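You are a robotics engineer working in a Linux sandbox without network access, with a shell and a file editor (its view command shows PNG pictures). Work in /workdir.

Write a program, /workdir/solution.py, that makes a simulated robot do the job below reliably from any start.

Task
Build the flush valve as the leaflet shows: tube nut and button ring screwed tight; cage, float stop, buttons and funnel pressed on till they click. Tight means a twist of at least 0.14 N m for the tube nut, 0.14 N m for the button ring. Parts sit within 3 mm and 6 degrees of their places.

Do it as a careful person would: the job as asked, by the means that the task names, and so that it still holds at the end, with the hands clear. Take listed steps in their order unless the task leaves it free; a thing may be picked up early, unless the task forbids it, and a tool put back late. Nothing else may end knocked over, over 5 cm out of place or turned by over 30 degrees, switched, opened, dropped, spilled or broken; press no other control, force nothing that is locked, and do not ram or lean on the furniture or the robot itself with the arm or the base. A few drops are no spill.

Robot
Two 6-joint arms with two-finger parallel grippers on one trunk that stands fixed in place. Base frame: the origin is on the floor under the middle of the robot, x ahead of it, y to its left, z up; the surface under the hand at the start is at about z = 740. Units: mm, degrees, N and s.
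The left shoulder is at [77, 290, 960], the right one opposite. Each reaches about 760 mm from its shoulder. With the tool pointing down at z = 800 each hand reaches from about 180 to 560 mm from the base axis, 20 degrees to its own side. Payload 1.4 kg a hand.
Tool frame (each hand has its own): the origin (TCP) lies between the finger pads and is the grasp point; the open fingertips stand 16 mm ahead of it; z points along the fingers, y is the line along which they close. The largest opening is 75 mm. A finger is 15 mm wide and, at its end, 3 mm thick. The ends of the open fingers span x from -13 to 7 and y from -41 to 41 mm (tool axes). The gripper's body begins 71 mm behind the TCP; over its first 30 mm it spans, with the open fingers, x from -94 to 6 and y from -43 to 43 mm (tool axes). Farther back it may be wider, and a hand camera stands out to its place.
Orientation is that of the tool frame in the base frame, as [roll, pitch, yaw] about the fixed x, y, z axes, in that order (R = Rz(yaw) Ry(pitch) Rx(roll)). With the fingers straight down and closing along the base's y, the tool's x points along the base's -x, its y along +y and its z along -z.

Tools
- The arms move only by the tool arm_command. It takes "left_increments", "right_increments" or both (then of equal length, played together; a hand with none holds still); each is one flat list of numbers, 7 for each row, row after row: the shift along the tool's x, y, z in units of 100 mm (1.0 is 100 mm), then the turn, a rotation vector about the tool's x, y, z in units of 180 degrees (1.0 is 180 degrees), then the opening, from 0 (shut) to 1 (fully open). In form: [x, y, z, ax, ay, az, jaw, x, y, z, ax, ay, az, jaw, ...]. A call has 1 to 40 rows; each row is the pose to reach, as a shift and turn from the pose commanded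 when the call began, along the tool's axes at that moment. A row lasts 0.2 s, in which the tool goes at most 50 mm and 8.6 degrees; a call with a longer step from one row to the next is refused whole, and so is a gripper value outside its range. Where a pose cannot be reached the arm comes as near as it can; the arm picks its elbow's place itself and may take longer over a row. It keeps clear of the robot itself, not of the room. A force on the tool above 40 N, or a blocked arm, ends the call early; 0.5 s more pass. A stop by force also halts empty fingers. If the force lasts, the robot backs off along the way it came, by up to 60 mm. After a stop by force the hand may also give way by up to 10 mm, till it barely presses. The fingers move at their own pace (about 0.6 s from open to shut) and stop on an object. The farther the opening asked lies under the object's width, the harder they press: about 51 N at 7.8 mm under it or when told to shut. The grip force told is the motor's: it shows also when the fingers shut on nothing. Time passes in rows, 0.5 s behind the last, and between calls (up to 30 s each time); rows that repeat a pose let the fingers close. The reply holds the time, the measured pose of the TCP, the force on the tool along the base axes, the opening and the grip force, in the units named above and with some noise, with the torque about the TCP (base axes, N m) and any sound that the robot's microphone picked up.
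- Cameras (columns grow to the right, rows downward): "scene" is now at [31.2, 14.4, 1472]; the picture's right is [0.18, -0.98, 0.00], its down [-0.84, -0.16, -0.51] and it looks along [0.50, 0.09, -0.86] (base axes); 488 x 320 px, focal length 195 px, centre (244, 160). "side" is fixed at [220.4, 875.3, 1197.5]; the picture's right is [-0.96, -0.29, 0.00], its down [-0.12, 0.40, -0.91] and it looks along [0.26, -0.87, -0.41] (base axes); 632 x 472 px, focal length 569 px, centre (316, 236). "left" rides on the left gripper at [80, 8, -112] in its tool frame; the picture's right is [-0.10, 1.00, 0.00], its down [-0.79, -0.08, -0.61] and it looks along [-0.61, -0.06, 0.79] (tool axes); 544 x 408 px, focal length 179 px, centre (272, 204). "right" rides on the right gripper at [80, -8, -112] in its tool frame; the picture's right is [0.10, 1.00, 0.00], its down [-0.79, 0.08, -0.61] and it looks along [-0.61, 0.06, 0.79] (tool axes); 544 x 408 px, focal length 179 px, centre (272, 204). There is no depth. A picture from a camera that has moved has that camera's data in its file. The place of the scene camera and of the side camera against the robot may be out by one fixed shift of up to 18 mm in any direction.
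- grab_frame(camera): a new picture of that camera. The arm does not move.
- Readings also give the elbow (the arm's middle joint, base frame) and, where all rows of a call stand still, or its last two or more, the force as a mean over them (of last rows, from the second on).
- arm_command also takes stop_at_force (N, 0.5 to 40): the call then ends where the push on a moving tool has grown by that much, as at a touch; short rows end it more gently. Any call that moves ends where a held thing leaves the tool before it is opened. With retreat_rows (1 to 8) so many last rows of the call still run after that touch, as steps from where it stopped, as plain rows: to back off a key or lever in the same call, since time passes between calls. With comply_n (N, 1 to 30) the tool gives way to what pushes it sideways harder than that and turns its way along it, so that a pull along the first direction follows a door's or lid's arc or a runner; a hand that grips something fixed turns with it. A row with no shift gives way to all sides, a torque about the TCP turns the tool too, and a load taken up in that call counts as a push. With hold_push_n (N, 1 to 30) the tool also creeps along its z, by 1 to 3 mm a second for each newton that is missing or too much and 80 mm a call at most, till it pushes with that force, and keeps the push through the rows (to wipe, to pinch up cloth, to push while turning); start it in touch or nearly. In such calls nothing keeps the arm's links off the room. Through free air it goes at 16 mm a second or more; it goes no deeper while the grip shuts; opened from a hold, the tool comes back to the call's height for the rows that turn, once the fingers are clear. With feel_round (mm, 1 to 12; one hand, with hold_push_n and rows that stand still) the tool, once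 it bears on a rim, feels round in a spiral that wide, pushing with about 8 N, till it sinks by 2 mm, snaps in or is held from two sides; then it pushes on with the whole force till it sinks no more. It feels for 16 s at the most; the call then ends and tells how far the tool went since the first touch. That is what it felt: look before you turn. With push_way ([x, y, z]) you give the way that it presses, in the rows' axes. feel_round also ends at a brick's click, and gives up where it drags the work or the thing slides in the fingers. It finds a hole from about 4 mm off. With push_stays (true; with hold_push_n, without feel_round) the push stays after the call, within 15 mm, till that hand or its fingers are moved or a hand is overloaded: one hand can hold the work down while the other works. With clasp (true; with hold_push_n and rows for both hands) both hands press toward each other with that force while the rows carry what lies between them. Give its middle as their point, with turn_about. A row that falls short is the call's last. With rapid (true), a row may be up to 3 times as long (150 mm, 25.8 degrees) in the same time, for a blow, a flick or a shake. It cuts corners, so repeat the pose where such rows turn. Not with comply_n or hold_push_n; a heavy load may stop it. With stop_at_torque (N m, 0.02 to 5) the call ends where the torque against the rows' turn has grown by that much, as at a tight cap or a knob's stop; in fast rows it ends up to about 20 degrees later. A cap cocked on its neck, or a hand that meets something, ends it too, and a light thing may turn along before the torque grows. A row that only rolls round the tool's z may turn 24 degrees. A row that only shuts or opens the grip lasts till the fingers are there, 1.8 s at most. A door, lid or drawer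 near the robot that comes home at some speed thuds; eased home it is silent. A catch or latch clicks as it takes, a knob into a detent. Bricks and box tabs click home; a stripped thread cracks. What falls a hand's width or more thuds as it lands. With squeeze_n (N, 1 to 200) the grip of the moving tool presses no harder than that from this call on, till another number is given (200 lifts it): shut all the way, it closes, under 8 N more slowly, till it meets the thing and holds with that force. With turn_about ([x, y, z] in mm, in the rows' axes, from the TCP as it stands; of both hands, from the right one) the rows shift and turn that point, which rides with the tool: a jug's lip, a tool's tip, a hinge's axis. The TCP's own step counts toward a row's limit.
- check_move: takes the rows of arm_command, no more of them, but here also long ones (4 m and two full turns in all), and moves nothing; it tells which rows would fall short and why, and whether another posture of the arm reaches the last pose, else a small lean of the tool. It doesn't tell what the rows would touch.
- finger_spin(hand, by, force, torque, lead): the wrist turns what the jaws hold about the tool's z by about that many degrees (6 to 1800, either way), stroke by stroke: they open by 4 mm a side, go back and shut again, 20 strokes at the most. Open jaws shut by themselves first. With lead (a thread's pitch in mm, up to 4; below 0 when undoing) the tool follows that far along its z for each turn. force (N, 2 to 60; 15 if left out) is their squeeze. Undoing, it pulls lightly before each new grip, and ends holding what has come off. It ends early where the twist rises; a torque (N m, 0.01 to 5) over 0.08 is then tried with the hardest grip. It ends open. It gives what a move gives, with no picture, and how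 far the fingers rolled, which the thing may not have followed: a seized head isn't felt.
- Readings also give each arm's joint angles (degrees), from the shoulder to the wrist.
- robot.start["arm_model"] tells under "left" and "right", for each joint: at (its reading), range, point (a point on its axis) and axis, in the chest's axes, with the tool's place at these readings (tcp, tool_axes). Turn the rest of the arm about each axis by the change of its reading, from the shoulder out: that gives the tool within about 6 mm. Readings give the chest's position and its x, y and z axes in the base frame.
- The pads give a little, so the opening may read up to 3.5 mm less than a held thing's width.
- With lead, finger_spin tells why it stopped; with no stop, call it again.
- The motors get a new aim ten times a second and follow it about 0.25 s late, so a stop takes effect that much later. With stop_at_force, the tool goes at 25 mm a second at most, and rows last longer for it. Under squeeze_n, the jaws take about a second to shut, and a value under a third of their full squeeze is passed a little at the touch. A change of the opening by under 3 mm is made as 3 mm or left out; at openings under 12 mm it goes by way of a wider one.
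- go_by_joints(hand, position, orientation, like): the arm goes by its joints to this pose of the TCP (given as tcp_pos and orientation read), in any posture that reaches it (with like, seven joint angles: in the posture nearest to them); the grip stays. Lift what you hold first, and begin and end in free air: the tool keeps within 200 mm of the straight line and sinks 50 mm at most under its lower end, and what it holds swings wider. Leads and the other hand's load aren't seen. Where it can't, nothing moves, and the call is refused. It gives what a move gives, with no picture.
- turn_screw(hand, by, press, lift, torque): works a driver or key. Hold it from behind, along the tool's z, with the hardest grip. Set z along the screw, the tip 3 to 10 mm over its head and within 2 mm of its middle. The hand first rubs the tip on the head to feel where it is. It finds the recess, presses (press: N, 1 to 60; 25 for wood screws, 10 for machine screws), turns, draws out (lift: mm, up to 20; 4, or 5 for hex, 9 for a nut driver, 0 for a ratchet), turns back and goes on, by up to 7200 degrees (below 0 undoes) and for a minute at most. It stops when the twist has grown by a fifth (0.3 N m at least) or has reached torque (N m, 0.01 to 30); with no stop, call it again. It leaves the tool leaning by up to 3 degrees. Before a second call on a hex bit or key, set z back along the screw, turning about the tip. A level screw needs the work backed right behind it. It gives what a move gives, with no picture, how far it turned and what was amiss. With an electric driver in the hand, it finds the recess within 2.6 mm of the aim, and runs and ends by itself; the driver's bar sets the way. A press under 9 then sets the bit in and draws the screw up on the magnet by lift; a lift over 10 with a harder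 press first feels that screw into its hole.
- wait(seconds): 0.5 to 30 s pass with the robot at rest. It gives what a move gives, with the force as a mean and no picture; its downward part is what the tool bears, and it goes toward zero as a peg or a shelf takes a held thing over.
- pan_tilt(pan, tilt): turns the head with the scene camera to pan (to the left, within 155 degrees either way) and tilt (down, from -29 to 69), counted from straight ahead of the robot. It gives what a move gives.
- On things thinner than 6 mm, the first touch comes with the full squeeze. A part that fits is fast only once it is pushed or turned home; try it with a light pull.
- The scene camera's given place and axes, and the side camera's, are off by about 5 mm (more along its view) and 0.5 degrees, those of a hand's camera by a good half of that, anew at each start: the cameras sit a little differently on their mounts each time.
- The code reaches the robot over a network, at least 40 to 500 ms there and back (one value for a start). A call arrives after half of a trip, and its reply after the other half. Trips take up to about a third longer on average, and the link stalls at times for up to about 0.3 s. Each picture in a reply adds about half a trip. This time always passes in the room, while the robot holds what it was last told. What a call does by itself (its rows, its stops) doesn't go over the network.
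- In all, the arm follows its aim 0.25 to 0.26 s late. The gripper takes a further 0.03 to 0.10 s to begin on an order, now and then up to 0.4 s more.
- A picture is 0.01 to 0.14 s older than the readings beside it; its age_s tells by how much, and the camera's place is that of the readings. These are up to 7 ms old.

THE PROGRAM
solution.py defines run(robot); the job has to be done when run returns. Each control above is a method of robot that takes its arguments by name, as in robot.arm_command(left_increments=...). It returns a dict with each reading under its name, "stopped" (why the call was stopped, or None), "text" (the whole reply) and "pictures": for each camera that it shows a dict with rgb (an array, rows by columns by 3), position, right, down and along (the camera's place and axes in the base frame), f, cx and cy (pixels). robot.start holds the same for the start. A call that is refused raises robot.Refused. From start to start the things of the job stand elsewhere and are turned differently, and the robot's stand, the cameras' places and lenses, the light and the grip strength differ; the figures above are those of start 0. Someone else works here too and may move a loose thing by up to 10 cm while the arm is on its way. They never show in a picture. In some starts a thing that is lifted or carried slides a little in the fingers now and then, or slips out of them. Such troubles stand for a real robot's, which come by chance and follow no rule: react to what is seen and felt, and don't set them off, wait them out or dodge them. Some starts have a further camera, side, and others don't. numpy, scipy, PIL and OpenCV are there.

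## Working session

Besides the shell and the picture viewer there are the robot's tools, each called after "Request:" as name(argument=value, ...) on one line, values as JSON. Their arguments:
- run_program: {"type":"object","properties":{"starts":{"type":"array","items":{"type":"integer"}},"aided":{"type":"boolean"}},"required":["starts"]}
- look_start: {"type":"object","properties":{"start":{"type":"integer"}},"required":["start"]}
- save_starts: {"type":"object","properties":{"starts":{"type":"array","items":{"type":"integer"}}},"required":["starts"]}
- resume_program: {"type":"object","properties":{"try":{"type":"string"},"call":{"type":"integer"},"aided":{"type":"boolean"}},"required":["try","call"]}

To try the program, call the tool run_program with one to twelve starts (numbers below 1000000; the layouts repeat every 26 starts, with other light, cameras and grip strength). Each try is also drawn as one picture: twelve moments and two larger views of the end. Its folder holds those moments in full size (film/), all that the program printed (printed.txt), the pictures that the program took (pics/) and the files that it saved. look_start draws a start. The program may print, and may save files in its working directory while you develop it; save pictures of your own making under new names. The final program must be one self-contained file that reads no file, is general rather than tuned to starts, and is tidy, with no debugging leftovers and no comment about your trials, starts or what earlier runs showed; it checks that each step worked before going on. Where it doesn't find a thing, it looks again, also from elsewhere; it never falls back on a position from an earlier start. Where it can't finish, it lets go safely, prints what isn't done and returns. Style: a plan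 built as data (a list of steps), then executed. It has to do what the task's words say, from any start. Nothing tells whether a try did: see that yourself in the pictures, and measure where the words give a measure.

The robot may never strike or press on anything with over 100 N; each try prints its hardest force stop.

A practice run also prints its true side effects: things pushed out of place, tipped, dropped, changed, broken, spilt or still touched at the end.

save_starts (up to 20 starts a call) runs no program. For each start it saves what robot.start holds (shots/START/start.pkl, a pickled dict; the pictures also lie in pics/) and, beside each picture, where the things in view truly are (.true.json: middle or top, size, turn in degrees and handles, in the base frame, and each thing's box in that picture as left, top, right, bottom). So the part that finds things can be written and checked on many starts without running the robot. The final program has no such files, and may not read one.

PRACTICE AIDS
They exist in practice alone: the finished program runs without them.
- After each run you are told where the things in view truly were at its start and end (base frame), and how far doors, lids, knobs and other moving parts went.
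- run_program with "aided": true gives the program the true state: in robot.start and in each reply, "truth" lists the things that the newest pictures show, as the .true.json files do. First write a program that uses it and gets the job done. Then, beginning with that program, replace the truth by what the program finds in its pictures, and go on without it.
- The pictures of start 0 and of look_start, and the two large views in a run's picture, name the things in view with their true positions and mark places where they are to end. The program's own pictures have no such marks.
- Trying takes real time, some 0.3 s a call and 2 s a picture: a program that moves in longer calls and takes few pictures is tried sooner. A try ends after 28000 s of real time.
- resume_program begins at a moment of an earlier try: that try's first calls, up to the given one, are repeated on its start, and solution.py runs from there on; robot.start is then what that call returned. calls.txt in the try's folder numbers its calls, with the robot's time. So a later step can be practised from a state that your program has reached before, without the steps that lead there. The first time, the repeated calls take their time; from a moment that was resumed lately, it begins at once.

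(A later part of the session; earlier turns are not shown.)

View /workdir/runs/052_start170/film.png

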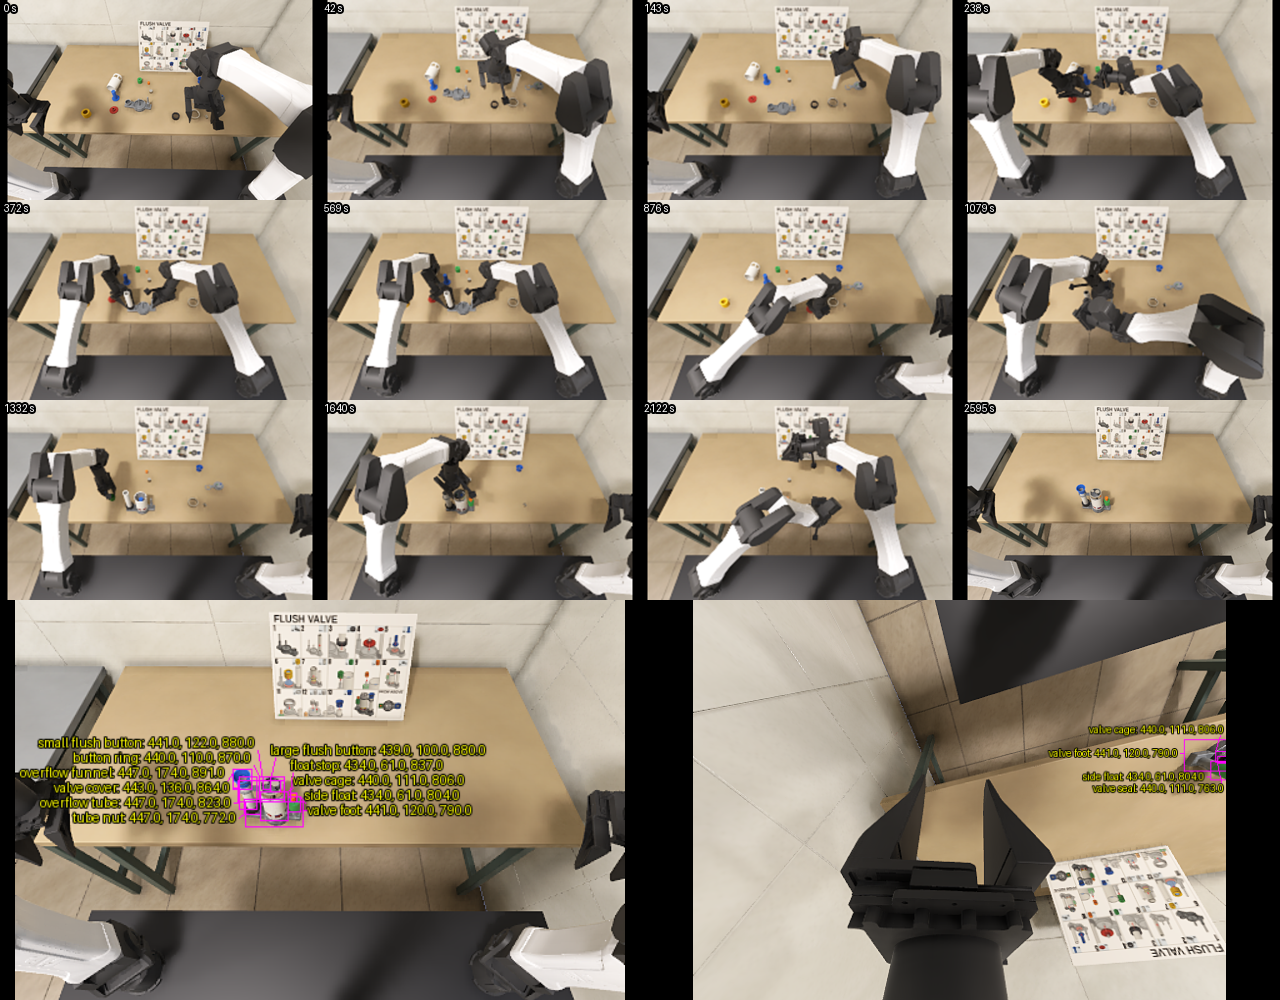

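```bash
cd /workdir; ls runs/052_start170 | head; cat runs/052_start170/printed.txt; grep -n -i "stop" runs/052_start170/calls.txt | grep -v stop_at | head -20; head -c 600 runs/052_start170/calls.txt; cat pm.py | head -40
```

```text
calls.txt
film
film.png
pics
printed.txt
solution.py
Trouble: the nut sticks on its way down
The nut is tight at 0.40 N m.
Trouble: the piston is not where it was
The cage has clicked.
The float stop has clicked.
The button ring is tight at 0.38 N m.
Trouble: the small button has not clicked
The small button has clicked.
The large button has clicked.
Trouble: the funnel is not where it was
The funnel has clicked.
The valve is built.
1 1.9 s arm_command
2 5.0 s arm_command
3 6.3 s pan_tilt
4 6.6 s grab_frame
5 10.3 s arm_command
6 10.6 s grab_frame
7 12.9 s arm_command
8 13.2 s grab_frame
9 13.7 s grab_frame
10 16.2 s arm_command
11 16.6 s grab_frame
12 19.0 s arm_command
13 19.3 s grab_frame
14 19.7 s grab_frame
15 22.1 s arm_command
16 22.4 s grab_frame
17 22.9 s grab_frame
18 25.3 s arm_command
19 25.6 s grab_frame
20 29.2 s arm_command
21 31.0 s arm_command
22 31.3 s grab_frame
23 33.6 s arm_command
24 33.9 s grab_frame
25 36.5 s arm_command
26 36.8 s grab_frame
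27 39.2 s arm_command
28 39.5 s grab_frame
29 41.9 s arm_"""pm.py RUN t0 t1 hand [cols] [width]: montage of the last picture of each stop -> v/a.png"""
import sys,glob,json,os
from PIL import Image,ImageDraw
run,t0,t1,hand=sys.argv[1],float(sys.argv[2]),float(sys.argv[3]),sys.argv[4]
cols=int(sys.argv[5]) if len(sys.argv)>5 else 5; w=int(sys.argv[6]) if len(sys.argv)>6 else 300
C={int(l.split()[0]):(float(l.split()[1]),l.split()[3]) for l in open('runs/%s/calls.txt'%run)}
A=sorted((int(os.path.basename(f).split('_')[0]),f) for f in glob.glob('runs/%s/pics/*.png'%run) if not os.path.basename(f).startswith('000'))
F={g:f for g,(_,f) in zip([n for n in C if C[n][1]=='grab_frame'],A) if f.endswith(hand+'.png')}
N=[n for n in sorted(F) if n in C and t0<=C[n][0]<=t1 and n+1 not in F]
h=w*3//4; W=Image.new('RGB',(w*cols,h*((len(N)+cols-1)//cols)))
for i,n in enumerate(N):
    m=Image.open(F[n]).rotate(180).resize((w,h)); j=json.load(open(F[n][:-3]+'json')); d=ImageDraw.Draw(m); d.rectangle((0,h-12,w,h),fill='black')
    d.text((2,h-12),'#%d %.0fs %s'%(n,C[n][0],[round(x) for x in j['position']]),fill='yellow'); W.paste(m,(w*(i%cols),h*(i//cols)))
W.save('v/a.png'); print(len(N))
```

```bash
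cd /workdir; python3 pm.py 052_start170 230 760 left 8 200; cp v/a.png v/n_left.png; python3 pm.py 052_start170 230 760 right 8 200; cp v/a.png v/n_right.png; awk '$2>230 && $2<760 && $4!="grab_frame" && $4!="arm_command"' runs/052_start170/calls.txt | head -40; grep -n "sticks on its way down" core.py
```

```text
82
9
2430:                raise Trouble('the %s sticks on its way down' % fit.part)
```

View /workdir/v/n_left.png

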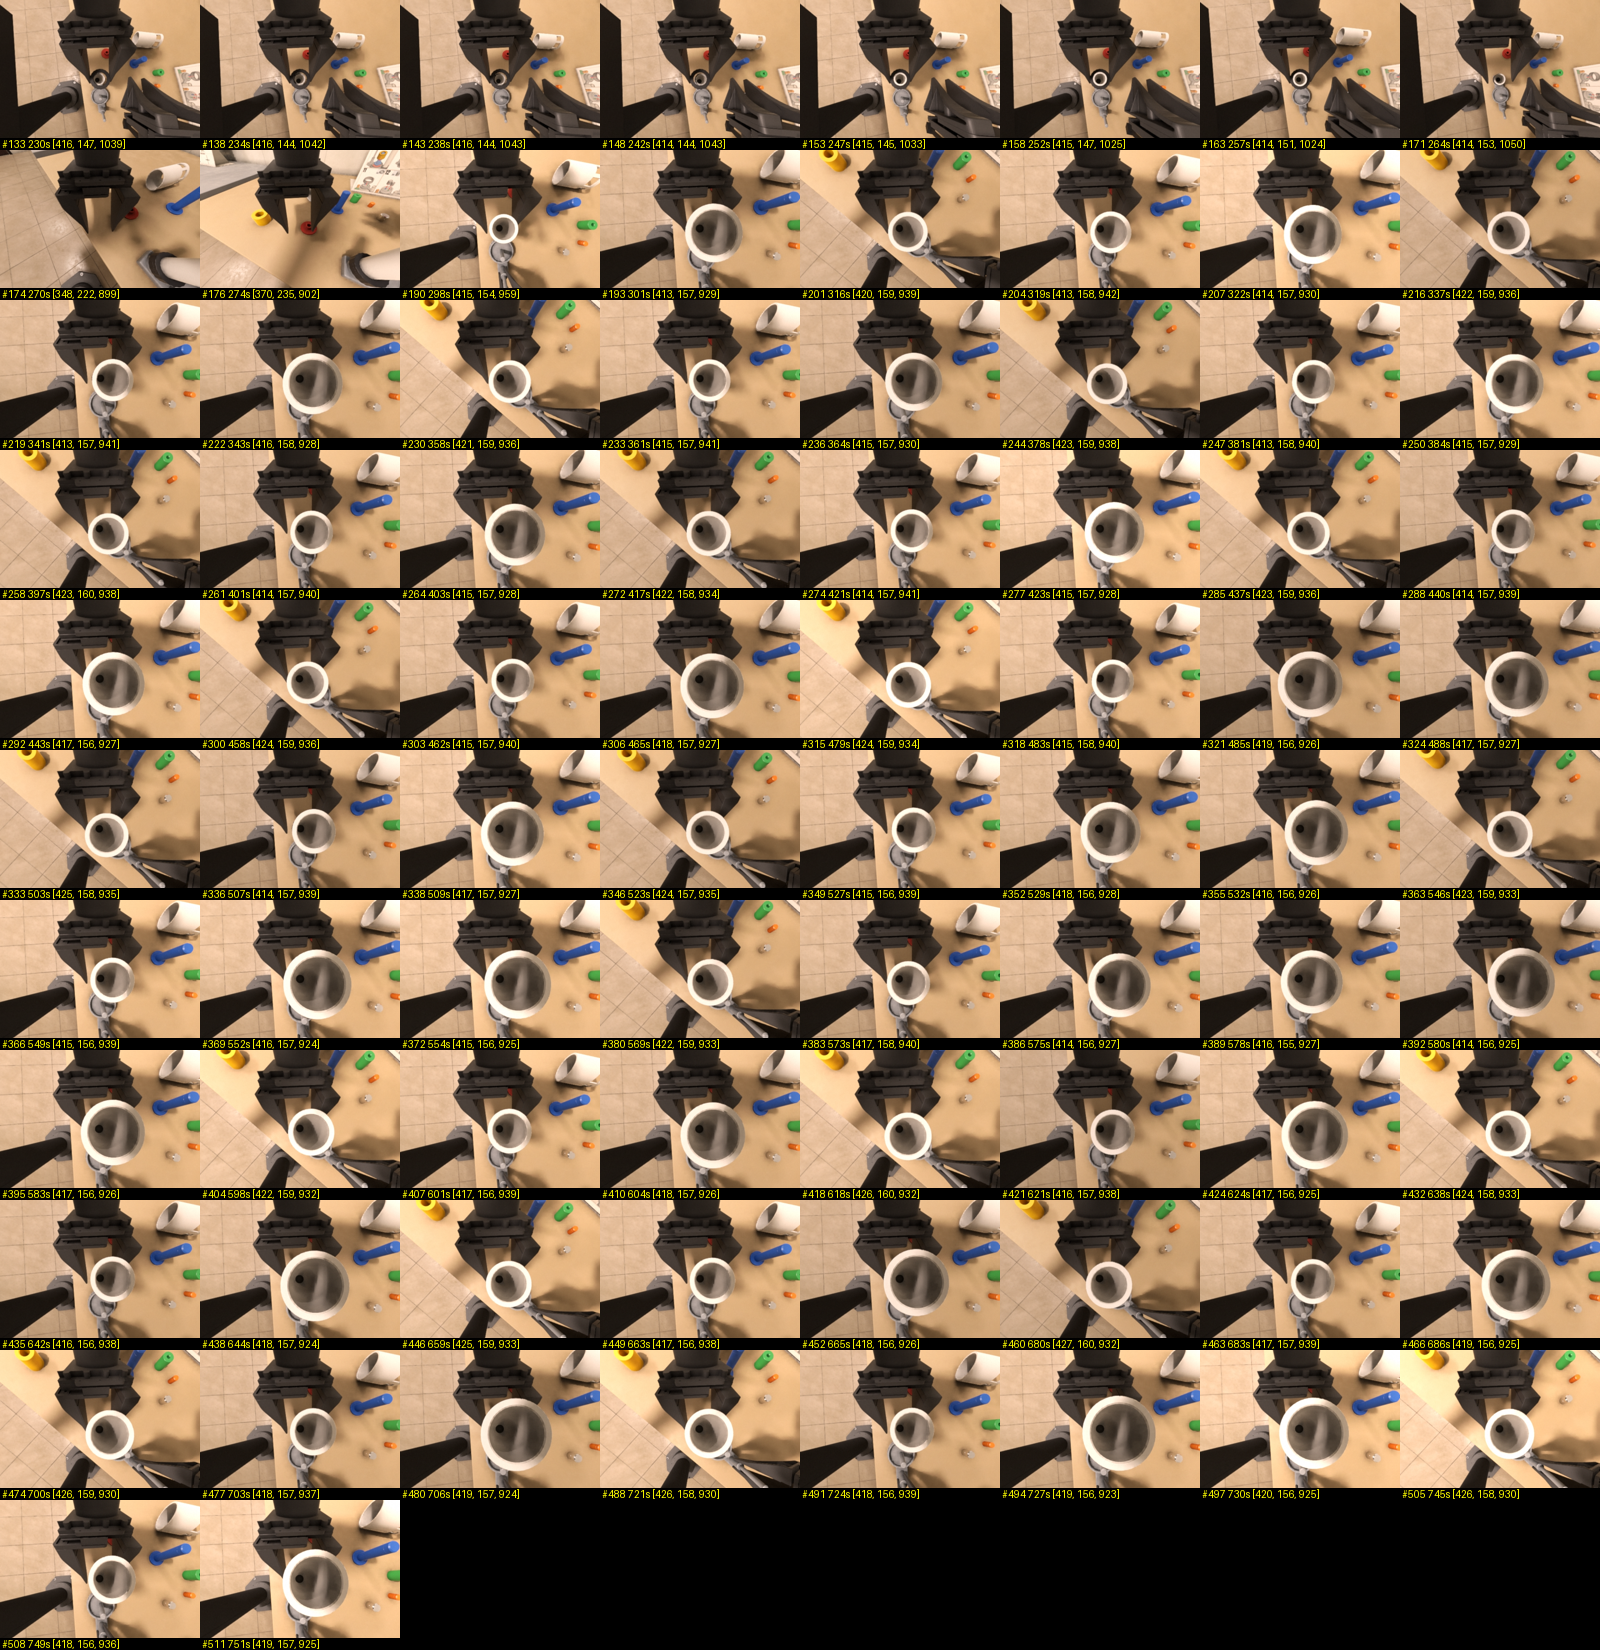

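View /workdir/v/n_right.png

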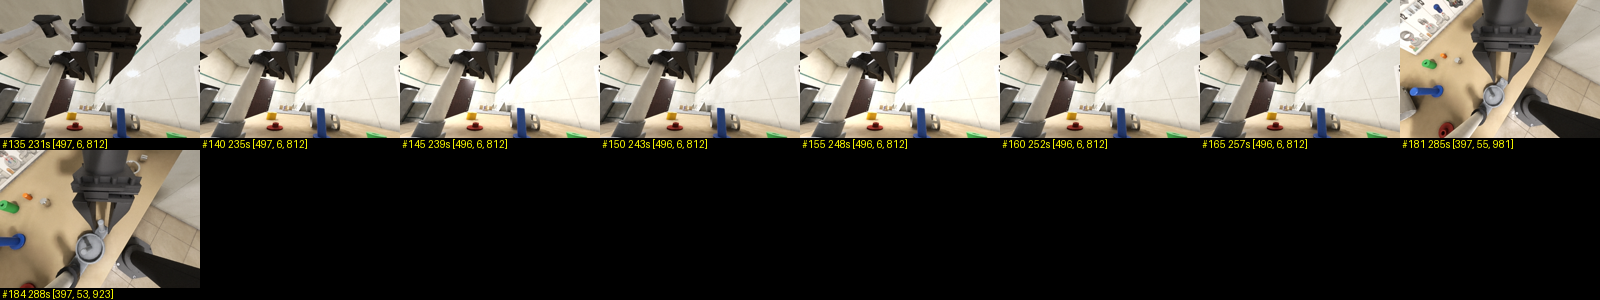

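```bash
cd /workdir; sed -n 2335,2560p core.py
```

```text
        return T

    def offset(self, fit):
        """The part's pose seen from its seat."""
        return inv(self.seat(fit)) @ self.belief[fit.part]

    def height(self, fit):
        return self.offset(fit)[2, 3]

    def stray(self, fit, aside=(0, 0)):
        """How far the part's mouth, or the cover's eye, is from where it has to pass, or from that far aside of it."""
        points = np.array([[0, 0, 0]] + [[SOCKET_X, 0, 8]] * (fit.part == 'cover'))
        return norm((carry(self.offset(fit), points) - points)[:, :2] - aside, axis=1).max()

    def goal(self, fit):
        """The merits of the grasps for putting the part on; one that has to click is held nearly from above."""
        unfit = [[-np.inf if not g.mounts else -(g.lean / 20) ** 4 * (fit.finish == 'click')]
                 for g in grasps(fit.part)[0]]
        return {hand: merit + unfit for hand, merit in self.merits(fit.part, self.seat(fit), 4, **fit.needs).items()}

    def watch(self, hand, fit, spin):
        """Puts the other hand's camera where it sees the joint from the side, across this hand's own view.

        Returns the hands that watch.
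        """
        viewer, belief = OTHER[hand], self.belief
        point = self.seat(fit, fit.stops[-1][0] + 4)[:3, 3]
        poses = self.tool_for(fit.part, self.seat(fit, np.array([fit.stops[-1][0] + 4, -2, fit.needs['rise']])) @ spin)
        q = list(belief.reach(hand, poses))
        q += [self.arms.pushing(hand, q[1], [0, 0, 12], fit.needs['push'])] * (fit.finish == 'click')
        arm = [solid for joints in q for solid in self.arm_solids(hand, joints)]
        own = unit((carry(poses[0], belief.local[hand + ' camera'][:3, 3]) - point)[:2])
        below = ['foot'] + [name for name in self.parts() if norm(belief[name][:2, 3] - point[:2]) < 15]

        def merit(towards):
            across = abs(unit(towards[:, :2]) @ [own[1], -own[0]])
            return 1.5 * across.clip(0, 0.8) - 1.5 * (abs(towards[:, 2] - 0.3) - 0.12).clip(0)

        if self.go_and_see(viewer, point, merit, distances=(130, 170, 220, 290), but=below, arm=arm):
            return [viewer]
        self.park(viewer)
        return []

    def jostle(self, fit, grasp):
        """Allows for what a touch between the parts may have done."""
        self.belief.loosen('foot', spread([0.7, 0.7, 0.02], [0.05, 0.05, 0.7]))
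        self.belief.loosen(fit.part, spread([0.3, 0.05, 0.3], [0.3, 1, 0.2]), grasp.pads)
        self.sway(fit, 1.2)

    def sway(self, fit, degrees):
        """Allows for the tube's leaning in its socket, and for the cover, whose eye goes round it, turning along."""
        if {'tube', 'cover'} & {fit.part, fit.base} and self.belief.parent.get('tube') == 'foot':
            self.belief.loosen('tube', spread(0.03, [degrees, degrees, 0]))
            if self.belief.parent.get('cover') == 'cage':
                self.belief.loosen('cover', spread(0.03, [0, 0, 1.7 * degrees]))

    def hover(self, hand, fit):
        """Brings the held part over its seat, wherever the valve stands by now; returns its turn and who watches."""
        for _ in range(3):
            seat = self.seat(fit)
            spin = self.spin_for(hand, seat, **fit.needs)
            self.carry_to(hand, self.seat(fit, fit.needs['rise']) @ spin)
            viewers = self.watch(hand, fit, spin)
            self.check_held(hand)
            if not any(self.sees(viewer, 'foot') for viewer in (*viewers, hand)):
                self.relocate()
            elif norm((self.seat(fit) - seat)[:3, 3]) < 12:
                return spin, viewers
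        raise Trouble('the %s does not get over its seat' % fit.part)

    def bring_on(self, hand, fit):
        """Lowers the held part past each of its stops.

        Where it bears on one, it tries again in a spiral round there, allowing for how the hand drifts as it sinks;
        a part that is going to be pressed anyway is first nudged towards the middle.
        """
        arms = self.arms
        spin, viewers = self.hover(hand, fit)

        def move_to(height, aside, **options):
            if not arms.line(hand, self.tool_for(fit.part, self.aim(fit, height) @ shift(*aside) @ spin), **options):
                if not viewers:
                    raise Trouble('the %s hand falls short of the seat' % hand)
                self.park(viewers.pop())
            if arms.loaded[hand]:
                self.jostle(fit, self.held[hand][1])
            self.check_held(hand, viewers, [SHOVED])

        def sinks_to(height, aside, lag):
            move_to(height, aside, mm=2.5, hold=2, touch=True)
            return self.height(fit) < height + lag

        arms.heard = ''
        for height, play in fit.stops:
            if not all(sinks_to(level, (0, 0), 5) for level in np.arange(height + 17, self.height(fit) - 8, 13)[::-1]):
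                raise Trouble('the %s sticks on its way down' % fit.part)
            lag, drift = 9.5 if fit.finish == 'screw' and height == fit.stops[-1][0] else 4.5, np.zeros(2)
            for aside in play * SPIRAL:
                for _ in range(3):
                    move_to(height + 3.5, aside - drift, mm=8)
                    if self.stray(fit, aside - drift) < 0.6 * play:
                        break
                if sinks_to(height - 7.5, aside - drift, lag):
                    if height < 20 or sinks_to(height - 15, (0, 0), lag):
                        break
                    continue
                miss = self.offset(fit)[:2, 3]
                drift = (drift + 0.6 * (miss - aside)).clip(-2, 2)
                if fit.finish == 'click' and norm(miss) < play and sinks_to(height - 12, -miss, lag + 4.5):
                    break
            else:
                raise Trouble('the %s does not go on' % fit.part)
        return viewers

    def lower(self, hand, fit):
        """Slides the held part down to its seat in stages, as long as it follows."""
        spin = turn('z', bearing(self.offset(fit)[:2, 0]))
        for height in np.arange(-2, max(self.height(fit) - 2, 0), 13)[::-1]:
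            self.arms.line(hand, self.tool_for(fit.part, self.aim(fit, height) @ spin), mm=5, touch=True)
            if self.height(fit) > height + 7:
                break
        if fit.base == 'tube':
            self.sway(fit, 3)
            self.belief.pin('tube', lambda T: T[:2, 2], [0.01, 0.01])
        self.jostle(fit, self.held[hand][1])

    def press(self, hand, fit, viewers):
        """Presses the held part home, harder and harder till it clicks."""
        arms = self.arms
        q, point, force = arms.commanded(hand), self.belief.local[fit.part][:3, 3], 0
        arms.grip(hand, 0, HARDEST_GRIP)
        for push in PUSHES:
            if 'snap' in arms.heard or not arms.bear(hand, q, point, np.linspace(force, push, 3)[1:], may_stop=True):
                break
            force = push
        if force:
            arms.bear(hand, arms.joints(hand), point, np.linspace(force, 0, 5)[1:] * arms.loaded[hand], hold=1)
        self.jostle(fit, self.held[hand][1])
        if 'snap' not in arms.heard:
            self.check_held(hand, viewers, [SHOVED])
            raise Trouble('the %s has not clicked' % fit.part)
        self.fast.add(fit.part)
        print('The %s has clicked.' % fit.part)

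    def look_on_base(self, fit, viewers, heights):
        """Looks at which of these heights over its seat a part is; tells whether the pictures allow any of them."""
        belief, pictures = self.belief, [(self.shoot(viewer), viewer) for viewer in viewers]
        before, spin, outcomes = belief.copy(), turn('z', bearing(belief.local[fit.part][:2, 0])), []
        for height in heights:
            belief.become(before.copy())
            belief.put(fit.part, fit.base, shift(fit.seat[0], 0, fit.seat[1] + height) @ spin, spread([0.4, 0.4, 1], 1))
            ratings = [self.study(*picture, SHOVED, (fit.part, spread([0.5, 0.5, 5], 3))) for picture in pictures]
            shares = [rating[fit.part][1] for rating in ratings if fit.part in rating]
            outcomes.append((max(shares, default=0) + 0.1 * (height == heights[0]), belief.copy()))
        share, best = max(outcomes, key=lambda outcome: outcome[0])
        belief.become(best)
        return share > FAIR + 0.09

    def check_on_base(self, fit, viewers, heights):
        """Makes sure, from other sides if need be, that a part is on its base."""
        for count in range(4):
            if count or not viewers:
                viewers = {self.overlook(self.seat(fit, 10)[:3, 3], 35, [fit.part, fit.base])} - {None}
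            if self.look_on_base(fit, viewers, heights):
                return
        self.dropped(fit.part)
        raise Trouble('the %s is not on its base' % fit.part)

    def leave(self, hand, fit, viewers=()):
        """Lets go of a part that is on its base, and looks whether it stays there or slides down."""
        height = max(self.height(fit), 0)
        likely = 0 if fit.finish == 'rest' or fit.part in self.fast else min(height, fit.stops[-1][0])
        heights = [likely, height] if height > likely + 4 else [likely]
        self.belief.attach(fit.part, fit.base)
        self.let_go(hand, rise=25)
        if fit.part in self.fast:
            self.look_on_base(fit, (hand, *viewers), heights)
        else:
            self.check_on_base(fit, (hand, *viewers), heights)

    def regrip(self, fit):
        """Takes a part that is on its base from above; returns the hand."""
        merits = self.merits(fit.part, self.level(fit.part), 4, strict=False, rise=25, push=fit.needs['push'])
        steep = np.array([[-(g.lean / 15) ** 2] for g in grasps(fit.part)[0]])
        hand = max(SIDE, key=lambda h: (merits[h] + steep).max())
        merit, k, heading = pairing(fit.part, merits[hand], steep)
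        if not np.isfinite(merit):
            raise Trouble('the %s cannot be gripped in its place' % fit.part)
        grasp = grasps(fit.part)[0][k]
        self.park(OTHER[hand])
        self.seize(hand, fit.part, grasp, HEADINGS[heading], HARDEST_GRIP, spare=4)
        self.take(hand, fit.part, grasp)
        return hand

    def stroke(self, fit):
        """The hand, the grasp and the headings, clockwise, of the longest turn on the part where it is."""
        T, every, options = shift(*self.belief[fit.part][:3, 3]), grasps(fit.part)[0], []
        for hand, merit in self.merits(fit.part, T, rise=12, push=FIRM_PUSH * (fit.part != 'nut')).items():
            for k in np.flatnonzero((np.isfinite(merit).sum(1) > 1) & (not self.busy(hand))):
                q = self.belief.reach(hand, T @ every[k].tool(HEADINGS))
                for first in range(len(HEADINGS)):
                    worth, i = 0, first
                    while merit[k, i] > -6 and abs(q[i] - q[min(i + 1, first)]).max() < 40 and first - i < 11:
                        worth, i = worth + 1 / (1 - 0.4 * min(merit[k, i], 0)), i - 1
                    if first - i > 2:
                        options.append((worth, hand, every[k],
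                                        HEADINGS[first] - np.arange(0, 15 * (first - i - 1) + 1, SCREW_STEP)))
        if not options:
            raise Trouble('there is no room to turn the %s' % fit.part)
        return max(options, key=lambda option: option[0])[1:]

    def hold_foot(self, hand, poses):
        """Grips the foot by its rod, clear of the other hand at these poses."""
        arm = [solid for q in self.belief.reach(OTHER[hand], poses) for solid in self.arm_solids(OTHER[hand], q, 60)]
        holds = [Grasp(lean, 42, 16, 4, x=ROD_X) for lean in range(-60, 61, 5)]
        merit = self.ease_of(hand, self.belief['foot'] @ np.array([g.tool(HEADINGS) for g in holds]), self.standing(),
                             holds[0].opening(6), rise=70, arm=arm)
        for k, heading in zip(*np.unravel_index(best_first(merit)[:1], merit.shape)):
            self.seize(hand, 'foot', holds[k], HEADINGS[heading], HARDEST_GRIP)

    def twist(self, hand, fit, headings):
        """Turns the gripped part through the headings till it stiffens, then on in small steps till it is tight.

        If no hand holds the foot, a push keeps it still.  Returns the headings that were passed.
        """
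        arms, grasp = self.arms, self.held[hand][1]
```

```bash
cd /workdir; sed -n 2560,2730p core.py
```

```text
        arms, grasp = self.arms, self.held[hand][1]
        point, (push, firm) = grasp.pads[:3, 3], (6, 6) if self.busy(OTHER[hand]) else (18, FIRM_PUSH)
        path = self.belief.reach(hand, self.grasp_pose(fit.part, grasp, headings))
        q, last, twists = arms.lead(hand, path), len(path) - 1, []
        arms.bear(hand, q[0], point, np.linspace(0, push, 4)[1:], hold=0)
        if not arms.bear(hand, q[last % 2::2], point, push, stop_at_torque=STIFF, may_stop=True):
            last, push = norm(path - arms.joints(hand), axis=1).argmin(), firm
            q = path - path[last] + arms.joints(hand)
            arms.bear(hand, q[last], point, np.linspace(0, push, 5)[1:], hold=0)
            for last in range(len(q))[last + 1:last + 15]:
                arms.bear(hand, q[last], point, push, hold=1)
                twists.append(arms.load(hand)[5])
                if tight(twists):
                    break
        elif arms.load(hand)[5] > TIGHT:
            twists = [arms.steady_load(hand, 4)[5]] * 4
        if tight(twists):
            self.fast.add(fit.part)
            print('The %s is tight at %.2f N m.' % (fit.part, max(twists)))
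        arms.bear(hand, arms.joints(hand), point, np.linspace(push, 0, 5)[1:], hold=0)
        return headings[:last + 1]

    def screw(self, fit):
        """Turns the part stroke by stroke till it is tight; a light grip on the nut slips before its thread strips."""
        arms, belief, planned, turned = self.arms, self.belief, None, 0
        squeeze = 30 if fit.part == 'nut' else HARDEST_GRIP
        while turned < 1450 and fit.part not in self.fast:
            if planned is None or (abs(log(inv(planned) @ belief['foot'])) > spread(8, 10)).any():
                hand, grasp, headings = self.stroke(fit)
                poses = self.grasp_pose(fit.part, grasp, headings[::5])
                if fit.part == 'nut' and not self.busy(OTHER[hand]):
                    self.hold_foot(OTHER[hand], np.r_[poses, lifted(poses[:1], 60)])
                self.park(OTHER[hand])
                self.seize(hand, fit.part, grasp, headings[0], squeeze)
                planned = belief['foot']
            else:
                arms.jaw[hand] = grasp.opening(6)
                arms.follow(hand, lifted(self.grasp_pose(fit.part, grasp, passed[::-1]), 12), mm=20)
                self.confirm(hand, fit.part)
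                self.close_on(hand, fit.part, grasp, headings[0], squeeze)
            passed = self.twist(hand, fit, headings)
            self.let_go(hand, 12)
            turned += np.ptp(passed) + SCREW_STEP
            belief.local[fit.part] = (shift(z=-min(PITCH * np.ptp(passed) / 360, self.height(fit)))
                                      @ belief.local[fit.part])
            belief.loosen('foot', spread([2, 2, 0.02], [0.05, 0.05, 3]))
            belief.loosen(fit.part, spread([0.1, 0.1, 0.3], 0.3))
            self.sway(fit, 2.5 if fit.part in self.fast else 0.6)
            seen = self.sees(hand, fit.part)
        if self.busy(OTHER[hand]):
            self.let_go(OTHER[hand])
            seen = self.sees(OTHER[hand], 'foot')
        if not seen:
            self.lose('foot')
        if fit.part not in self.fast:
            raise Trouble('the %s is not tight' % fit.part)

    def askew(self, fit):
        """Whether the part has been pressed on a tube that leans."""
        return fit.base == 'tube' and fit.finish == 'click' and tilt(self.belief['tube']) > 1.2

    def mount(self, fit):
        """Puts a part on and makes it fast, going on from where an earlier attempt has left it."""
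        belief, hand, viewers = self.belief, None, []
        if belief.parent[fit.part] != fit.base:
            hand, _ = self.fetch(fit.part, lambda: [(None, self.goal(fit))])
            viewers = self.bring_on(hand, fit)
        elif fit.part not in self.fast or self.askew(fit):
            self.check_on_base(fit, (), [self.height(fit)])
            hand = self.regrip(fit) if fit.finish != 'screw' else None
        if hand:
            if fit.finish == 'rest' or fit.finish == 'click' and fit.base == 'tube':
                self.lower(hand, fit)
            if fit.finish == 'click' and fit.part not in self.fast:
                self.press(hand, fit, viewers)
            self.leave(hand, fit, viewers)
        if fit.finish == 'screw' and fit.part not in self.fast:
            self.screw(fit)
        if fit.finish == 'rest' and self.height(fit) > 2.5:
            raise Trouble('the %s sits too high' % fit.part)
        if self.askew(fit):
            raise Trouble('the tube leans')
        belief.pin(fit.part, lambda T: T[2, 3:] - fit.seat[1], [0.3])

    def prepare(self):
        """Stands the foot where both hands can work on it, with room round it."""
        if self.site is None:
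            self.site = self.choose_site()
        for name in self.crowding(self.site):
            self.clear_away(name)
        if (abs(log(inv(self.site) @ self.belief['foot'])) > spread(15, 12)).any():
            self.move('foot', [self.site])

    def free_hands(self, fit=None):
        """Gets rid of what the hands hold: a part that is on its base stays there, another goes back on the table."""
        arms, belief = self.arms, self.belief
        for hand in SIDE:
            self.unwedge(hand)
        for hand, (name, grasp) in list(self.held.items()):
            self.clamp(hand)
            gone = not self.holds(hand)
            lined_up = fit and fit.part == name and self.stray(fit) < grasp.width / 2
            if belief.parent[name] != hand:
                self.let_go(hand)
                if gone:
                    self.lose(self.bottom(name))
            elif lined_up and (gone or self.height(fit) < fit.stops[0][0] - 3):
                self.leave(hand, fit)
            elif gone:
                self.dropped(name)
                self.let_go(hand)
            else:
                arms.line(hand, shift(z=20) @ belief[hand], mm=10)
                self.put_aside(hand)

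    def attempt(self, action, *fit):
        """Tries a step till it works, and tells if it did; each time it empties the hands and looks for lost parts."""
        for count in range(10):
            self.whim = min(count / 3, 1)
            try:
                if self.table is not None:
                    self.furnish()
                self.free_hands(*fit)
                if count > 1:
                    for hand in SIDE:
                        self.park(hand)
                if count == 5:
                    self.survey()
                if self.table is not None:
                    self.search(*(f.part for f in fit))
                action(*fit)
                return True
            except self.mishaps as trouble:
                print('Trouble:', trouble)
        return False

    def withdraw(self, fit=None):
        """Empties the hands and takes them clear of the work."""
        for hand in SIDE:
            for action in (lambda: self.free_hands(fit), lambda: self.park(hand)):
                with suppress(*self.mishaps):
                    action()


PLAN = [
    Fit('tube', 'foot', (SOCKET_X, 16), ((18, 1.1),)),
    Fit('nut', 'tube', (0, 8), ((116, 1.2), (7, 1)), 'screw'),
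    Fit('seal', 'foot', (0, 16), ((56, 1.4),)),
    Fit('piston', 'foot', (0, 30), ((42, 1.4),)),
    Fit('ring float', 'piston', (0, 4), ((64, 2),)),
    Fit('cage', 'foot', (0, 16), ((82, 4), (8, 1.5)), 'click'),
    Fit('side float', 'foot', (ROD_X, 50), ((50, 1.4),)),
    Fit('float stop', 'foot', (ROD_X, 90), ((10, 1.6),), 'click'),
    Fit('cover', 'cage', (0, 92), ((34, 1.4), (8, 2))),
    Fit('button ring', 'cover', (0, 14), ((8, 0.8),), 'screw'),
    Fit('small button', 'cover', (GREEN_X, 22), ((9, 1.5),), 'click'),
    Fit('large button', 'cover', (BLUE_X, 22), ((9, 1.5),), 'click'),
    Fit('funnel', 'tube', (0, 124), ((10, 1),), 'click'),
]


def run(robot):
    builder, undone, fit = Builder(robot), list(PLAN), None
    if builder.attempt(builder.survey) and builder.attempt(builder.prepare):
        for fit in PLAN:
            if builder.attempt(builder.mount, fit):
                undone.remove(fit)
            elif builder.belief.parent.get(fit.part) != fit.base:
                break
    builder.withdraw(fit)
    print('Not done: ' + ', '.join(fit.part for fit in undone) if undone else 'The valve is built.')
```

Request:
run_program(starts=[172,224,156,157,162,163,164])

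```text
start 172: the program ran to its end; ended at 1677 s after 1214 calls; force stops 0; side effects: none; picture: runs/053_start172/film.png
truly, at the start (base frame, mm): valve foot middle [566.0, -59.0, 790.0], turned -91.0 degrees; valve seal middle [313.0, -8.0, 747.0], turned 174.0 degrees; valve piston middle [601.0, 108.0, 774.0], turned 168.0 degrees; ring float middle [472.0, 128.0, 755.0], turned 70.0 degrees; overflow tube middle [635.0, -242.0, 807.0], turned -76.0 degrees; side float middle [394.0, 307.0, 754.0], turned -145.0 degrees; valve cover middle [695.0, -396.0, 755.0], turned -77.0 degrees; tube nut middle [429.0, -210.0, 747.0], turned 8.0 degrees; valve cage middle [504.0, 239.0, 768.0], turned 173.0 degrees; float stop middle [405.0, 407.0, 748.0], turned -131.0 degrees; button ring middle [436.0, -465.0, 747.0], turned 136.0 degrees; large flush button middle [389.0, -344.0, 749.0], turned 149.0 degrees; small flush button middle [475.0, -356.0, 747.0], turned -177.0 degrees; overflow funnel middle [463.0, -289.0, 753.0], turned 127.0 degrees
truly, at the end (base frame, mm): valve foot middle [331.0, 60.0, 790.0], turned 83.0 degrees; valve seal middle [330.0, 52.0, 763.0], turned 118.0 degrees; valve piston middle [330.0, 52.0, 804.0], turned 85.0 degrees; ring float middle [330.0, 53.0, 789.0], turned -22.0 degrees; overflow tube middle [337.0, 115.0, 823.0], turned 12.0 degrees; side float middle [325.0, 2.0, 804.0], turned 58.0 degrees; valve cover middle [333.0, 78.0, 864.0], turned 82.0 degrees; tube nut middle [338.0, 115.0, 772.0], turned 63.0 degrees; valve cage middle [330.0, 51.0, 806.0], turned 47.0 degrees; float stop middle [325.0, 2.0, 837.0], turned 71.0 degrees; button ring middle [329.0, 52.0, 870.0], turned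 -102.0 degrees; large flush button middle [328.0, 42.0, 880.0], turned -53.0 degrees; small flush button middle [331.0, 63.0, 880.0], turned -37.0 degrees; overflow funnel middle [338.0, 115.0, 891.0], turned 159.0 degrees
Trouble: the right hand does not get round the foot
The nut is tight at 0.45 N m.
The cage has clicked.
The float stop has clicked.
The button ring is tight at 0.37 N m.
Trouble: the small button is not where it was
The small button has clicked.
The large button has clicked.
The funnel has clicked.
The valve is built.

start 224: the program ran to its end; ended at 1821 s after 1221 calls; force stops 0; side effects: none; picture: runs/053_start224/film.png
truly, at the start (base frame, mm): valve foot middle [566.0, -59.0, 790.0], turned -91.0 degrees; valve seal middle [313.0, -8.0, 747.0], turned 174.0 degrees; valve piston middle [601.0, 108.0, 774.0], turned 168.0 degrees; ring float middle [472.0, 128.0, 755.0], turned 70.0 degrees; overflow tube middle [635.0, -242.0, 807.0], turned -76.0 degrees; side float middle [394.0, 307.0, 754.0], turned -145.0 degrees; valve cover middle [695.0, -396.0, 755.0], turned -77.0 degrees; tube nut middle [429.0, -210.0, 747.0], turned 8.0 degrees; valve cage middle [504.0, 239.0, 768.0], turned 173.0 degrees; float stop middle [405.0, 407.0, 748.0], turned -131.0 degrees; button ring middle [436.0, -465.0, 747.0], turned 136.0 degrees; large flush button middle [389.0, -344.0, 749.0], turned 149.0 degrees; small flush button middle [475.0, -356.0, 747.0], turned -177.0 degrees; overflow funnel middle [463.0, -289.0, 753.0], turned 127.0 degrees
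truly, at the end (base frame, mm): valve foot middle [331.0, 57.0, 790.0], turned 82.0 degrees; valve seal middle [330.0, 49.0, 763.0], turned 125.0 degrees; valve piston middle [330.0, 49.0, 804.0], turned 80.0 degrees; ring float middle [330.0, 48.0, 789.0], turned -28.0 degrees; overflow tube middle [338.0, 112.0, 823.0], turned -40.0 degrees; side float middle [323.0, -1.0, 804.0], turned 70.0 degrees; valve cover middle [333.0, 75.0, 864.0], turned 83.0 degrees; tube nut middle [338.0, 112.0, 772.0], turned 49.0 degrees; valve cage middle [329.0, 49.0, 806.0], turned 46.0 degrees; float stop middle [323.0, -1.0, 837.0], turned 82.0 degrees; button ring middle [330.0, 49.0, 870.0], turned -85.0 degrees; large flush button middle [328.0, 39.0, 880.0], turned 174.0 degrees; small flush button middle [331.0, 61.0, 880.0], turned -36.0 degrees; overflow funnel middle [338.0, 112.0, 891.0], turned -28.0 degrees
Trouble: the nut sticks on its way down
The nut is tight at 0.60 N m.
The cage has clicked.
The float stop has clicked.
The button ring is tight at 0.38 N m.
The small button has clicked.
The large button has clicked.
The funnel has clicked.
The valve is built.

start 156: the program ran to its end; ended at 1959 s after 1480 calls; force stops 0; side effects: none; picture: runs/053_start156/film.png
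truly, at the start (base frame, mm): valve foot middle [476.0, 56.0, 790.0], turned 112.0 degrees; valve seal middle [358.0, 65.0, 747.0], turned -155.0 degrees; valve piston middle [435.0, 307.0, 774.0], turned -91.0 degrees; ring float middle [594.0, -76.0, 755.0], turned -170.0 degrees; overflow tube middle [491.0, -247.0, 807.0], turned -72.0 degrees; side float middle [372.0, 205.0, 754.0], turned 9.0 degrees; valve cover middle [617.0, -345.0, 755.0], turned -175.0 degrees; tube nut middle [546.0, -171.0, 747.0], turned 103.0 degrees; valve cage middle [533.0, 282.0, 768.0], turned 119.0 degrees; float stop middle [439.0, 440.0, 748.0], turned 47.0 degrees; button ring middle [401.0, -280.0, 747.0], turned 12.0 degrees; large flush button middle [604.0, 68.0, 749.0], turned -151.0 degrees; small flush button middle [379.0, -187.0, 747.0], turned -9.0 degrees; overflow funnel middle [730.0, -237.0, 753.0], turned -49.0 degrees
truly, at the end (base frame, mm): valve foot middle [397.0, 51.0, 790.0], turned 90.0 degrees; valve seal middle [397.0, 42.0, 763.0], turned -38.0 degrees; valve piston middle [398.0, 42.0, 804.0], turned 123.0 degrees; ring float middle [398.0, 42.0, 789.0], turned -130.0 degrees; overflow tube middle [397.0, 106.0, 823.0], turned 44.0 degrees; side float middle [397.0, -8.0, 804.0], turned -114.0 degrees; valve cover middle [397.0, 68.0, 864.0], turned 91.0 degrees; tube nut middle [397.0, 106.0, 772.0], turned 148.0 degrees; valve cage middle [397.0, 42.0, 806.0], turned 26.0 degrees; float stop middle [397.0, -8.0, 837.0], turned -90.0 degrees; button ring middle [397.0, 42.0, 870.0], turned 135.0 degrees; large flush button middle [397.0, 32.0, 880.0], turned 179.0 degrees; small flush button middle [397.0, 54.0, 880.0], turned -129.0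 degrees; overflow funnel middle [397.0, 106.0, 891.0], turned -111.0 degrees
The nut is tight at 0.51 N m.
The cage has clicked.
The float stop has clicked.
Trouble: the right hand does not get round the cover
The button ring is tight at 0.42 N m.
The small button has clicked.
The large button has clicked.
The funnel has clicked.
The valve is built.

start 157: the program ran to its end; ended at 1602 s after 1096 calls; force stops 0; side effects: none; picture: runs/053_start157/film.png
truly, at the start (base frame, mm): valve foot middle [487.0, -53.0, 790.0], turned 89.0 degrees; valve seal middle [415.0, 79.0, 747.0], turned 35.0 degrees; valve piston middle [589.0, 240.0, 774.0], turned 112.0 degrees; ring float middle [299.0, -40.0, 755.0], turned -25.0 degrees; overflow tube middle [493.0, -258.0, 807.0], turned -94.0 degrees; side float middle [311.0, 207.0, 754.0], turned -119.0 degrees; valve cover middle [301.0, -242.0, 755.0], turned 80.0 degrees; tube nut middle [386.0, -207.0, 747.0], turned 53.0 degrees; valve cage middle [431.0, 199.0, 768.0], turned -107.0 degrees; float stop middle [262.0, 42.0, 748.0], turned -90.0 degrees; button ring middle [440.0, -407.0, 747.0], turned 142.0 degrees; large flush button middle [370.0, -490.0, 749.0], turned 126.0 degrees; small flush button middle [421.0, -80.0, 747.0], turned 78.0 degrees; overflow funnel middle [291.0, -475.0, 753.0], turned 124.0 degrees
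truly, at the end (base frame, mm): valve foot middle [339.0, -56.0, 790.0], turned -100.0 degrees; valve seal middle [340.0, -47.0, 763.0], turned -130.0 degrees; valve piston middle [340.0, -47.0, 804.0], turned 31.0 degrees; ring float middle [339.0, -47.0, 789.0], turned -21.0 degrees; overflow tube middle [329.0, -110.0, 823.0], turned 25.0 degrees; side float middle [349.0, 2.0, 804.0], turned -68.0 degrees; valve cover middle [335.0, -73.0, 864.0], turned -100.0 degrees; tube nut middle [329.0, -110.0, 772.0], turned 69.0 degrees; valve cage middle [340.0, -47.0, 806.0], turned -57.0 degrees; float stop middle [349.0, 2.0, 837.0], turned -110.0 degrees; button ring middle [340.0, -47.0, 870.0], turned 123.0 degrees; large flush button middle [341.0, -37.0, 880.0], turned -161.0 degrees; small flush button middle [338.0, -59.0, 880.0], turned -47.0 degrees; overflow funnel middle [329.0, -110.0, 891.0], turned -168.0 degrees
The nut is tight at 0.58 N m.
The cage has clicked.
The float stop has clicked.
The button ring is tight at 0.36 N m.
The small button has clicked.
The large button has clicked.
The funnel has clicked.
The valve is built.

start 162: the program ran to its end; ended at 1614 s after 1133 calls; force stops 0; side effects: none; picture: runs/053_start162/film.png
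truly, at the start (base frame, mm): valve foot middle [359.0, 18.0, 790.0], turned -31.0 degrees; valve seal middle [486.0, 271.0, 747.0], turned -179.0 degrees; valve piston middle [625.0, 271.0, 774.0], turned 47.0 degrees; ring float middle [501.0, 101.0, 755.0], turned -141.0 degrees; overflow tube middle [447.0, -160.0, 807.0], turned -124.0 degrees; side float middle [417.0, 171.0, 754.0], turned 34.0 degrees; valve cover middle [307.0, -405.0, 755.0], turned -78.0 degrees; tube nut middle [412.0, -108.0, 747.0], turned 64.0 degrees; valve cage middle [638.0, 130.0, 768.0], turned 35.0 degrees; float stop middle [569.0, 214.0, 748.0], turned 12.0 degrees; button ring middle [264.0, -127.0, 747.0], turned -57.0 degrees; large flush button middle [337.0, 161.0, 749.0], turned -155.0 degrees; small flush button middle [322.0, -179.0, 747.0], turned 149.0 degrees; overflow funnel middle [531.0, 27.0, 753.0], turned 148.0 degrees
truly, at the end (base frame, mm): valve foot middle [328.0, 54.0, 790.0], turned 84.0 degrees; valve seal middle [327.0, 45.0, 763.0], turned 127.0 degrees; valve piston middle [327.0, 45.0, 804.0], turned 7.0 degrees; ring float middle [328.0, 45.0, 789.0], turned 146.0 degrees; overflow tube middle [334.0, 108.0, 823.0], turned -148.0 degrees; side float middle [321.0, -5.0, 804.0], turned -53.0 degrees; valve cover middle [330.0, 71.0, 864.0], turned 85.0 degrees; tube nut middle [334.0, 108.0, 772.0], turned 68.0 degrees; valve cage middle [327.0, 45.0, 806.0], turned 173.0 degrees; float stop middle [321.0, -5.0, 837.0], turned 47.0 degrees; button ring middle [327.0, 45.0, 870.0], turned -75.0 degrees; large flush button middle [326.0, 35.0, 880.0], turned 89.0 degrees; small flush button middle [328.0, 56.0, 880.0], turned -40.0 degrees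; overflow funnel middle [334.0, 108.0, 891.0], turned 178.0 degrees
The nut is tight at 0.41 N m.
The cage has clicked.
The float stop has clicked.
The button ring is tight at 0.37 N m.
The small button has clicked.
The large button has clicked.
The funnel has clicked.
The valve is built.

start 163: the program ran to its end; ended at 1588 s after 1136 calls; force stops 0; side effects: none; picture: runs/053_start163/film.png
truly, at the start (base frame, mm): valve foot middle [547.0, 212.0, 790.0], turned -87.0 degrees; valve seal middle [368.0, 428.0, 747.0], turned 46.0 degrees; valve piston middle [472.0, -50.0, 774.0], turned 109.0 degrees; ring float middle [266.0, 348.0, 755.0], turned -66.0 degrees; overflow tube middle [564.0, -81.0, 807.0], turned -106.0 degrees; side float middle [386.0, -30.0, 754.0], turned -110.0 degrees; valve cover middle [403.0, -309.0, 755.0], turned 43.0 degrees; tube nut middle [318.0, 103.0, 747.0], turned 63.0 degrees; valve cage middle [422.0, 246.0, 768.0], turned 56.0 degrees; float stop middle [470.0, 107.0, 748.0], turned -67.0 degrees; button ring middle [285.0, -293.0, 747.0], turned 39.0 degrees; large flush button middle [364.0, 30.0, 749.0], turned 32.0 degrees; small flush button middle [299.0, -80.0, 747.0], turned 171.0 degrees; overflow funnel middle [391.0, -128.0, 753.0], turned -86.0 degrees
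truly, at the end (base frame, mm): valve foot middle [300.0, 35.0, 790.0], turned 79.0 degrees; valve seal middle [298.0, 27.0, 763.0], turned 68.0 degrees; valve piston middle [299.0, 27.0, 804.0], turned 132.0 degrees; ring float middle [299.0, 27.0, 789.0], turned 118.0 degrees; overflow tube middle [310.0, 89.0, 823.0], turned -35.0 degrees; side float middle [289.0, -22.0, 804.0], turned -88.0 degrees; valve cover middle [304.0, 53.0, 864.0], turned 79.0 degrees; tube nut middle [311.0, 89.0, 772.0], turned 33.0 degrees; valve cage middle [299.0, 26.0, 806.0], turned 26.0 degrees; float stop middle [289.0, -23.0, 837.0], turned -155.0 degrees; button ring middle [299.0, 27.0, 870.0], turned 46.0 degrees; large flush button middle [297.0, 17.0, 880.0], turned 2.0 degrees; small flush button middle [301.0, 39.0, 880.0], turned -38.0 degrees; overflow funnel middle [311.0, 89.0, 891.0], turned 130.0 degrees
The nut is tight at 0.45 N m.
The cage has clicked.
The float stop has clicked.
The button ring is tight at 0.48 N m.
The small button has clicked.
The large button has clicked.
The funnel has clicked.
The valve is built.

start 164: the program ran to its end; ended at 1378 s after 1117 calls; force stops 0; side effects: none; picture: runs/053_start164/film.png
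truly, at the start (base frame, mm): valve foot middle [511.0, -83.0, 790.0], turned -55.0 degrees; valve seal middle [297.0, 179.0, 747.0], turned -11.0 degrees; valve piston middle [309.0, 275.0, 774.0], turned 41.0 degrees; ring float middle [406.0, 173.0, 755.0], turned 25.0 degrees; overflow tube middle [410.0, -210.0, 807.0], turned -105.0 degrees; side float middle [381.0, 309.0, 754.0], turned -72.0 degrees; valve cover middle [313.0, -92.0, 755.0], turned 154.0 degrees; tube nut middle [522.0, -224.0, 747.0], turned -92.0 degrees; valve cage middle [643.0, 192.0, 768.0], turned 101.0 degrees; float stop middle [477.0, 34.0, 748.0], turned -34.0 degrees; button ring middle [289.0, -300.0, 747.0], turned 131.0 degrees; large flush button middle [263.0, -181.0, 749.0], turned 58.0 degrees; small flush button middle [570.0, -431.0, 747.0], turned 36.0 degrees; overflow funnel middle [531.0, -338.0, 753.0], turned 156.0 degrees
truly, at the end (base frame, mm): valve foot middle [312.0, 62.0, 790.0], turned 86.0 degrees; valve seal middle [312.0, 53.0, 763.0], turned -78.0 degrees; valve piston middle [312.0, 54.0, 804.0], turned -101.0 degrees; ring float middle [313.0, 54.0, 789.0], turned -63.0 degrees; overflow tube middle [315.0, 117.0, 823.0], turned -94.0 degrees; side float middle [309.0, 4.0, 804.0], turned 169.0 degrees; valve cover middle [313.0, 80.0, 864.0], turned 86.0 degrees; tube nut middle [316.0, 117.0, 772.0], turned -44.0 degrees; valve cage middle [312.0, 53.0, 806.0], turned -172.0 degrees; float stop middle [308.0, 4.0, 837.0], turned -104.0 degrees; button ring middle [311.0, 54.0, 870.0], turned -137.0 degrees; large flush button middle [310.0, 44.0, 880.0], turned 64.0 degrees; small flush button middle [312.0, 66.0, 880.0], turned -49.0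 degrees; overflow funnel middle [316.0, 117.0, 891.0], turned -120.0 degrees
The nut is tight at 0.31 N m.
The cage has clicked.
The float stop has clicked.
The button ring is tight at 0.41 N m.
The small button has clicked.
The large button has clicked.
The funnel has clicked.
The valve is built.
```

```bash
cd /workdir; md5sum solution.py sol_v4.py runs/053_start164/solution.py runs/052_start198/solution.py; ls runs | sed -E 's/.*_start//' | sort -n | uniq | tr '\n' ' '
```

```text
bd032d445fb890aa711f2a8de4c660e7  solution.py
bd032d445fb890aa711f2a8de4c660e7  sol_v4.py
bd032d445fb890aa711f2a8de4c660e7  runs/053_start164/solution.py
bd032d445fb890aa711f2a8de4c660e7  runs/052_start198/solution.py
0 1 2 3 4 5 6 7 8 9 10 11 12 13 14 17 19 20 22 23 24 25 28 52 53 54 55 56 57 58 59 60 61 62 63 64 65 66 67 68 69 70 71 72 73 74 75 76 77 89 90 104 105 106 107 108 109 110 111 112 113 114 115 116 117 118 119 120 121 122 123 124 125 126 127 128 129 130 131 132 133 134 135 136 137 138 139 140 141 142 143 144 145 146 147 148 149 150 151 152 153 154 155 156 157 158 159 160 161 162 163 164 170 172 178 179 198 224 
```

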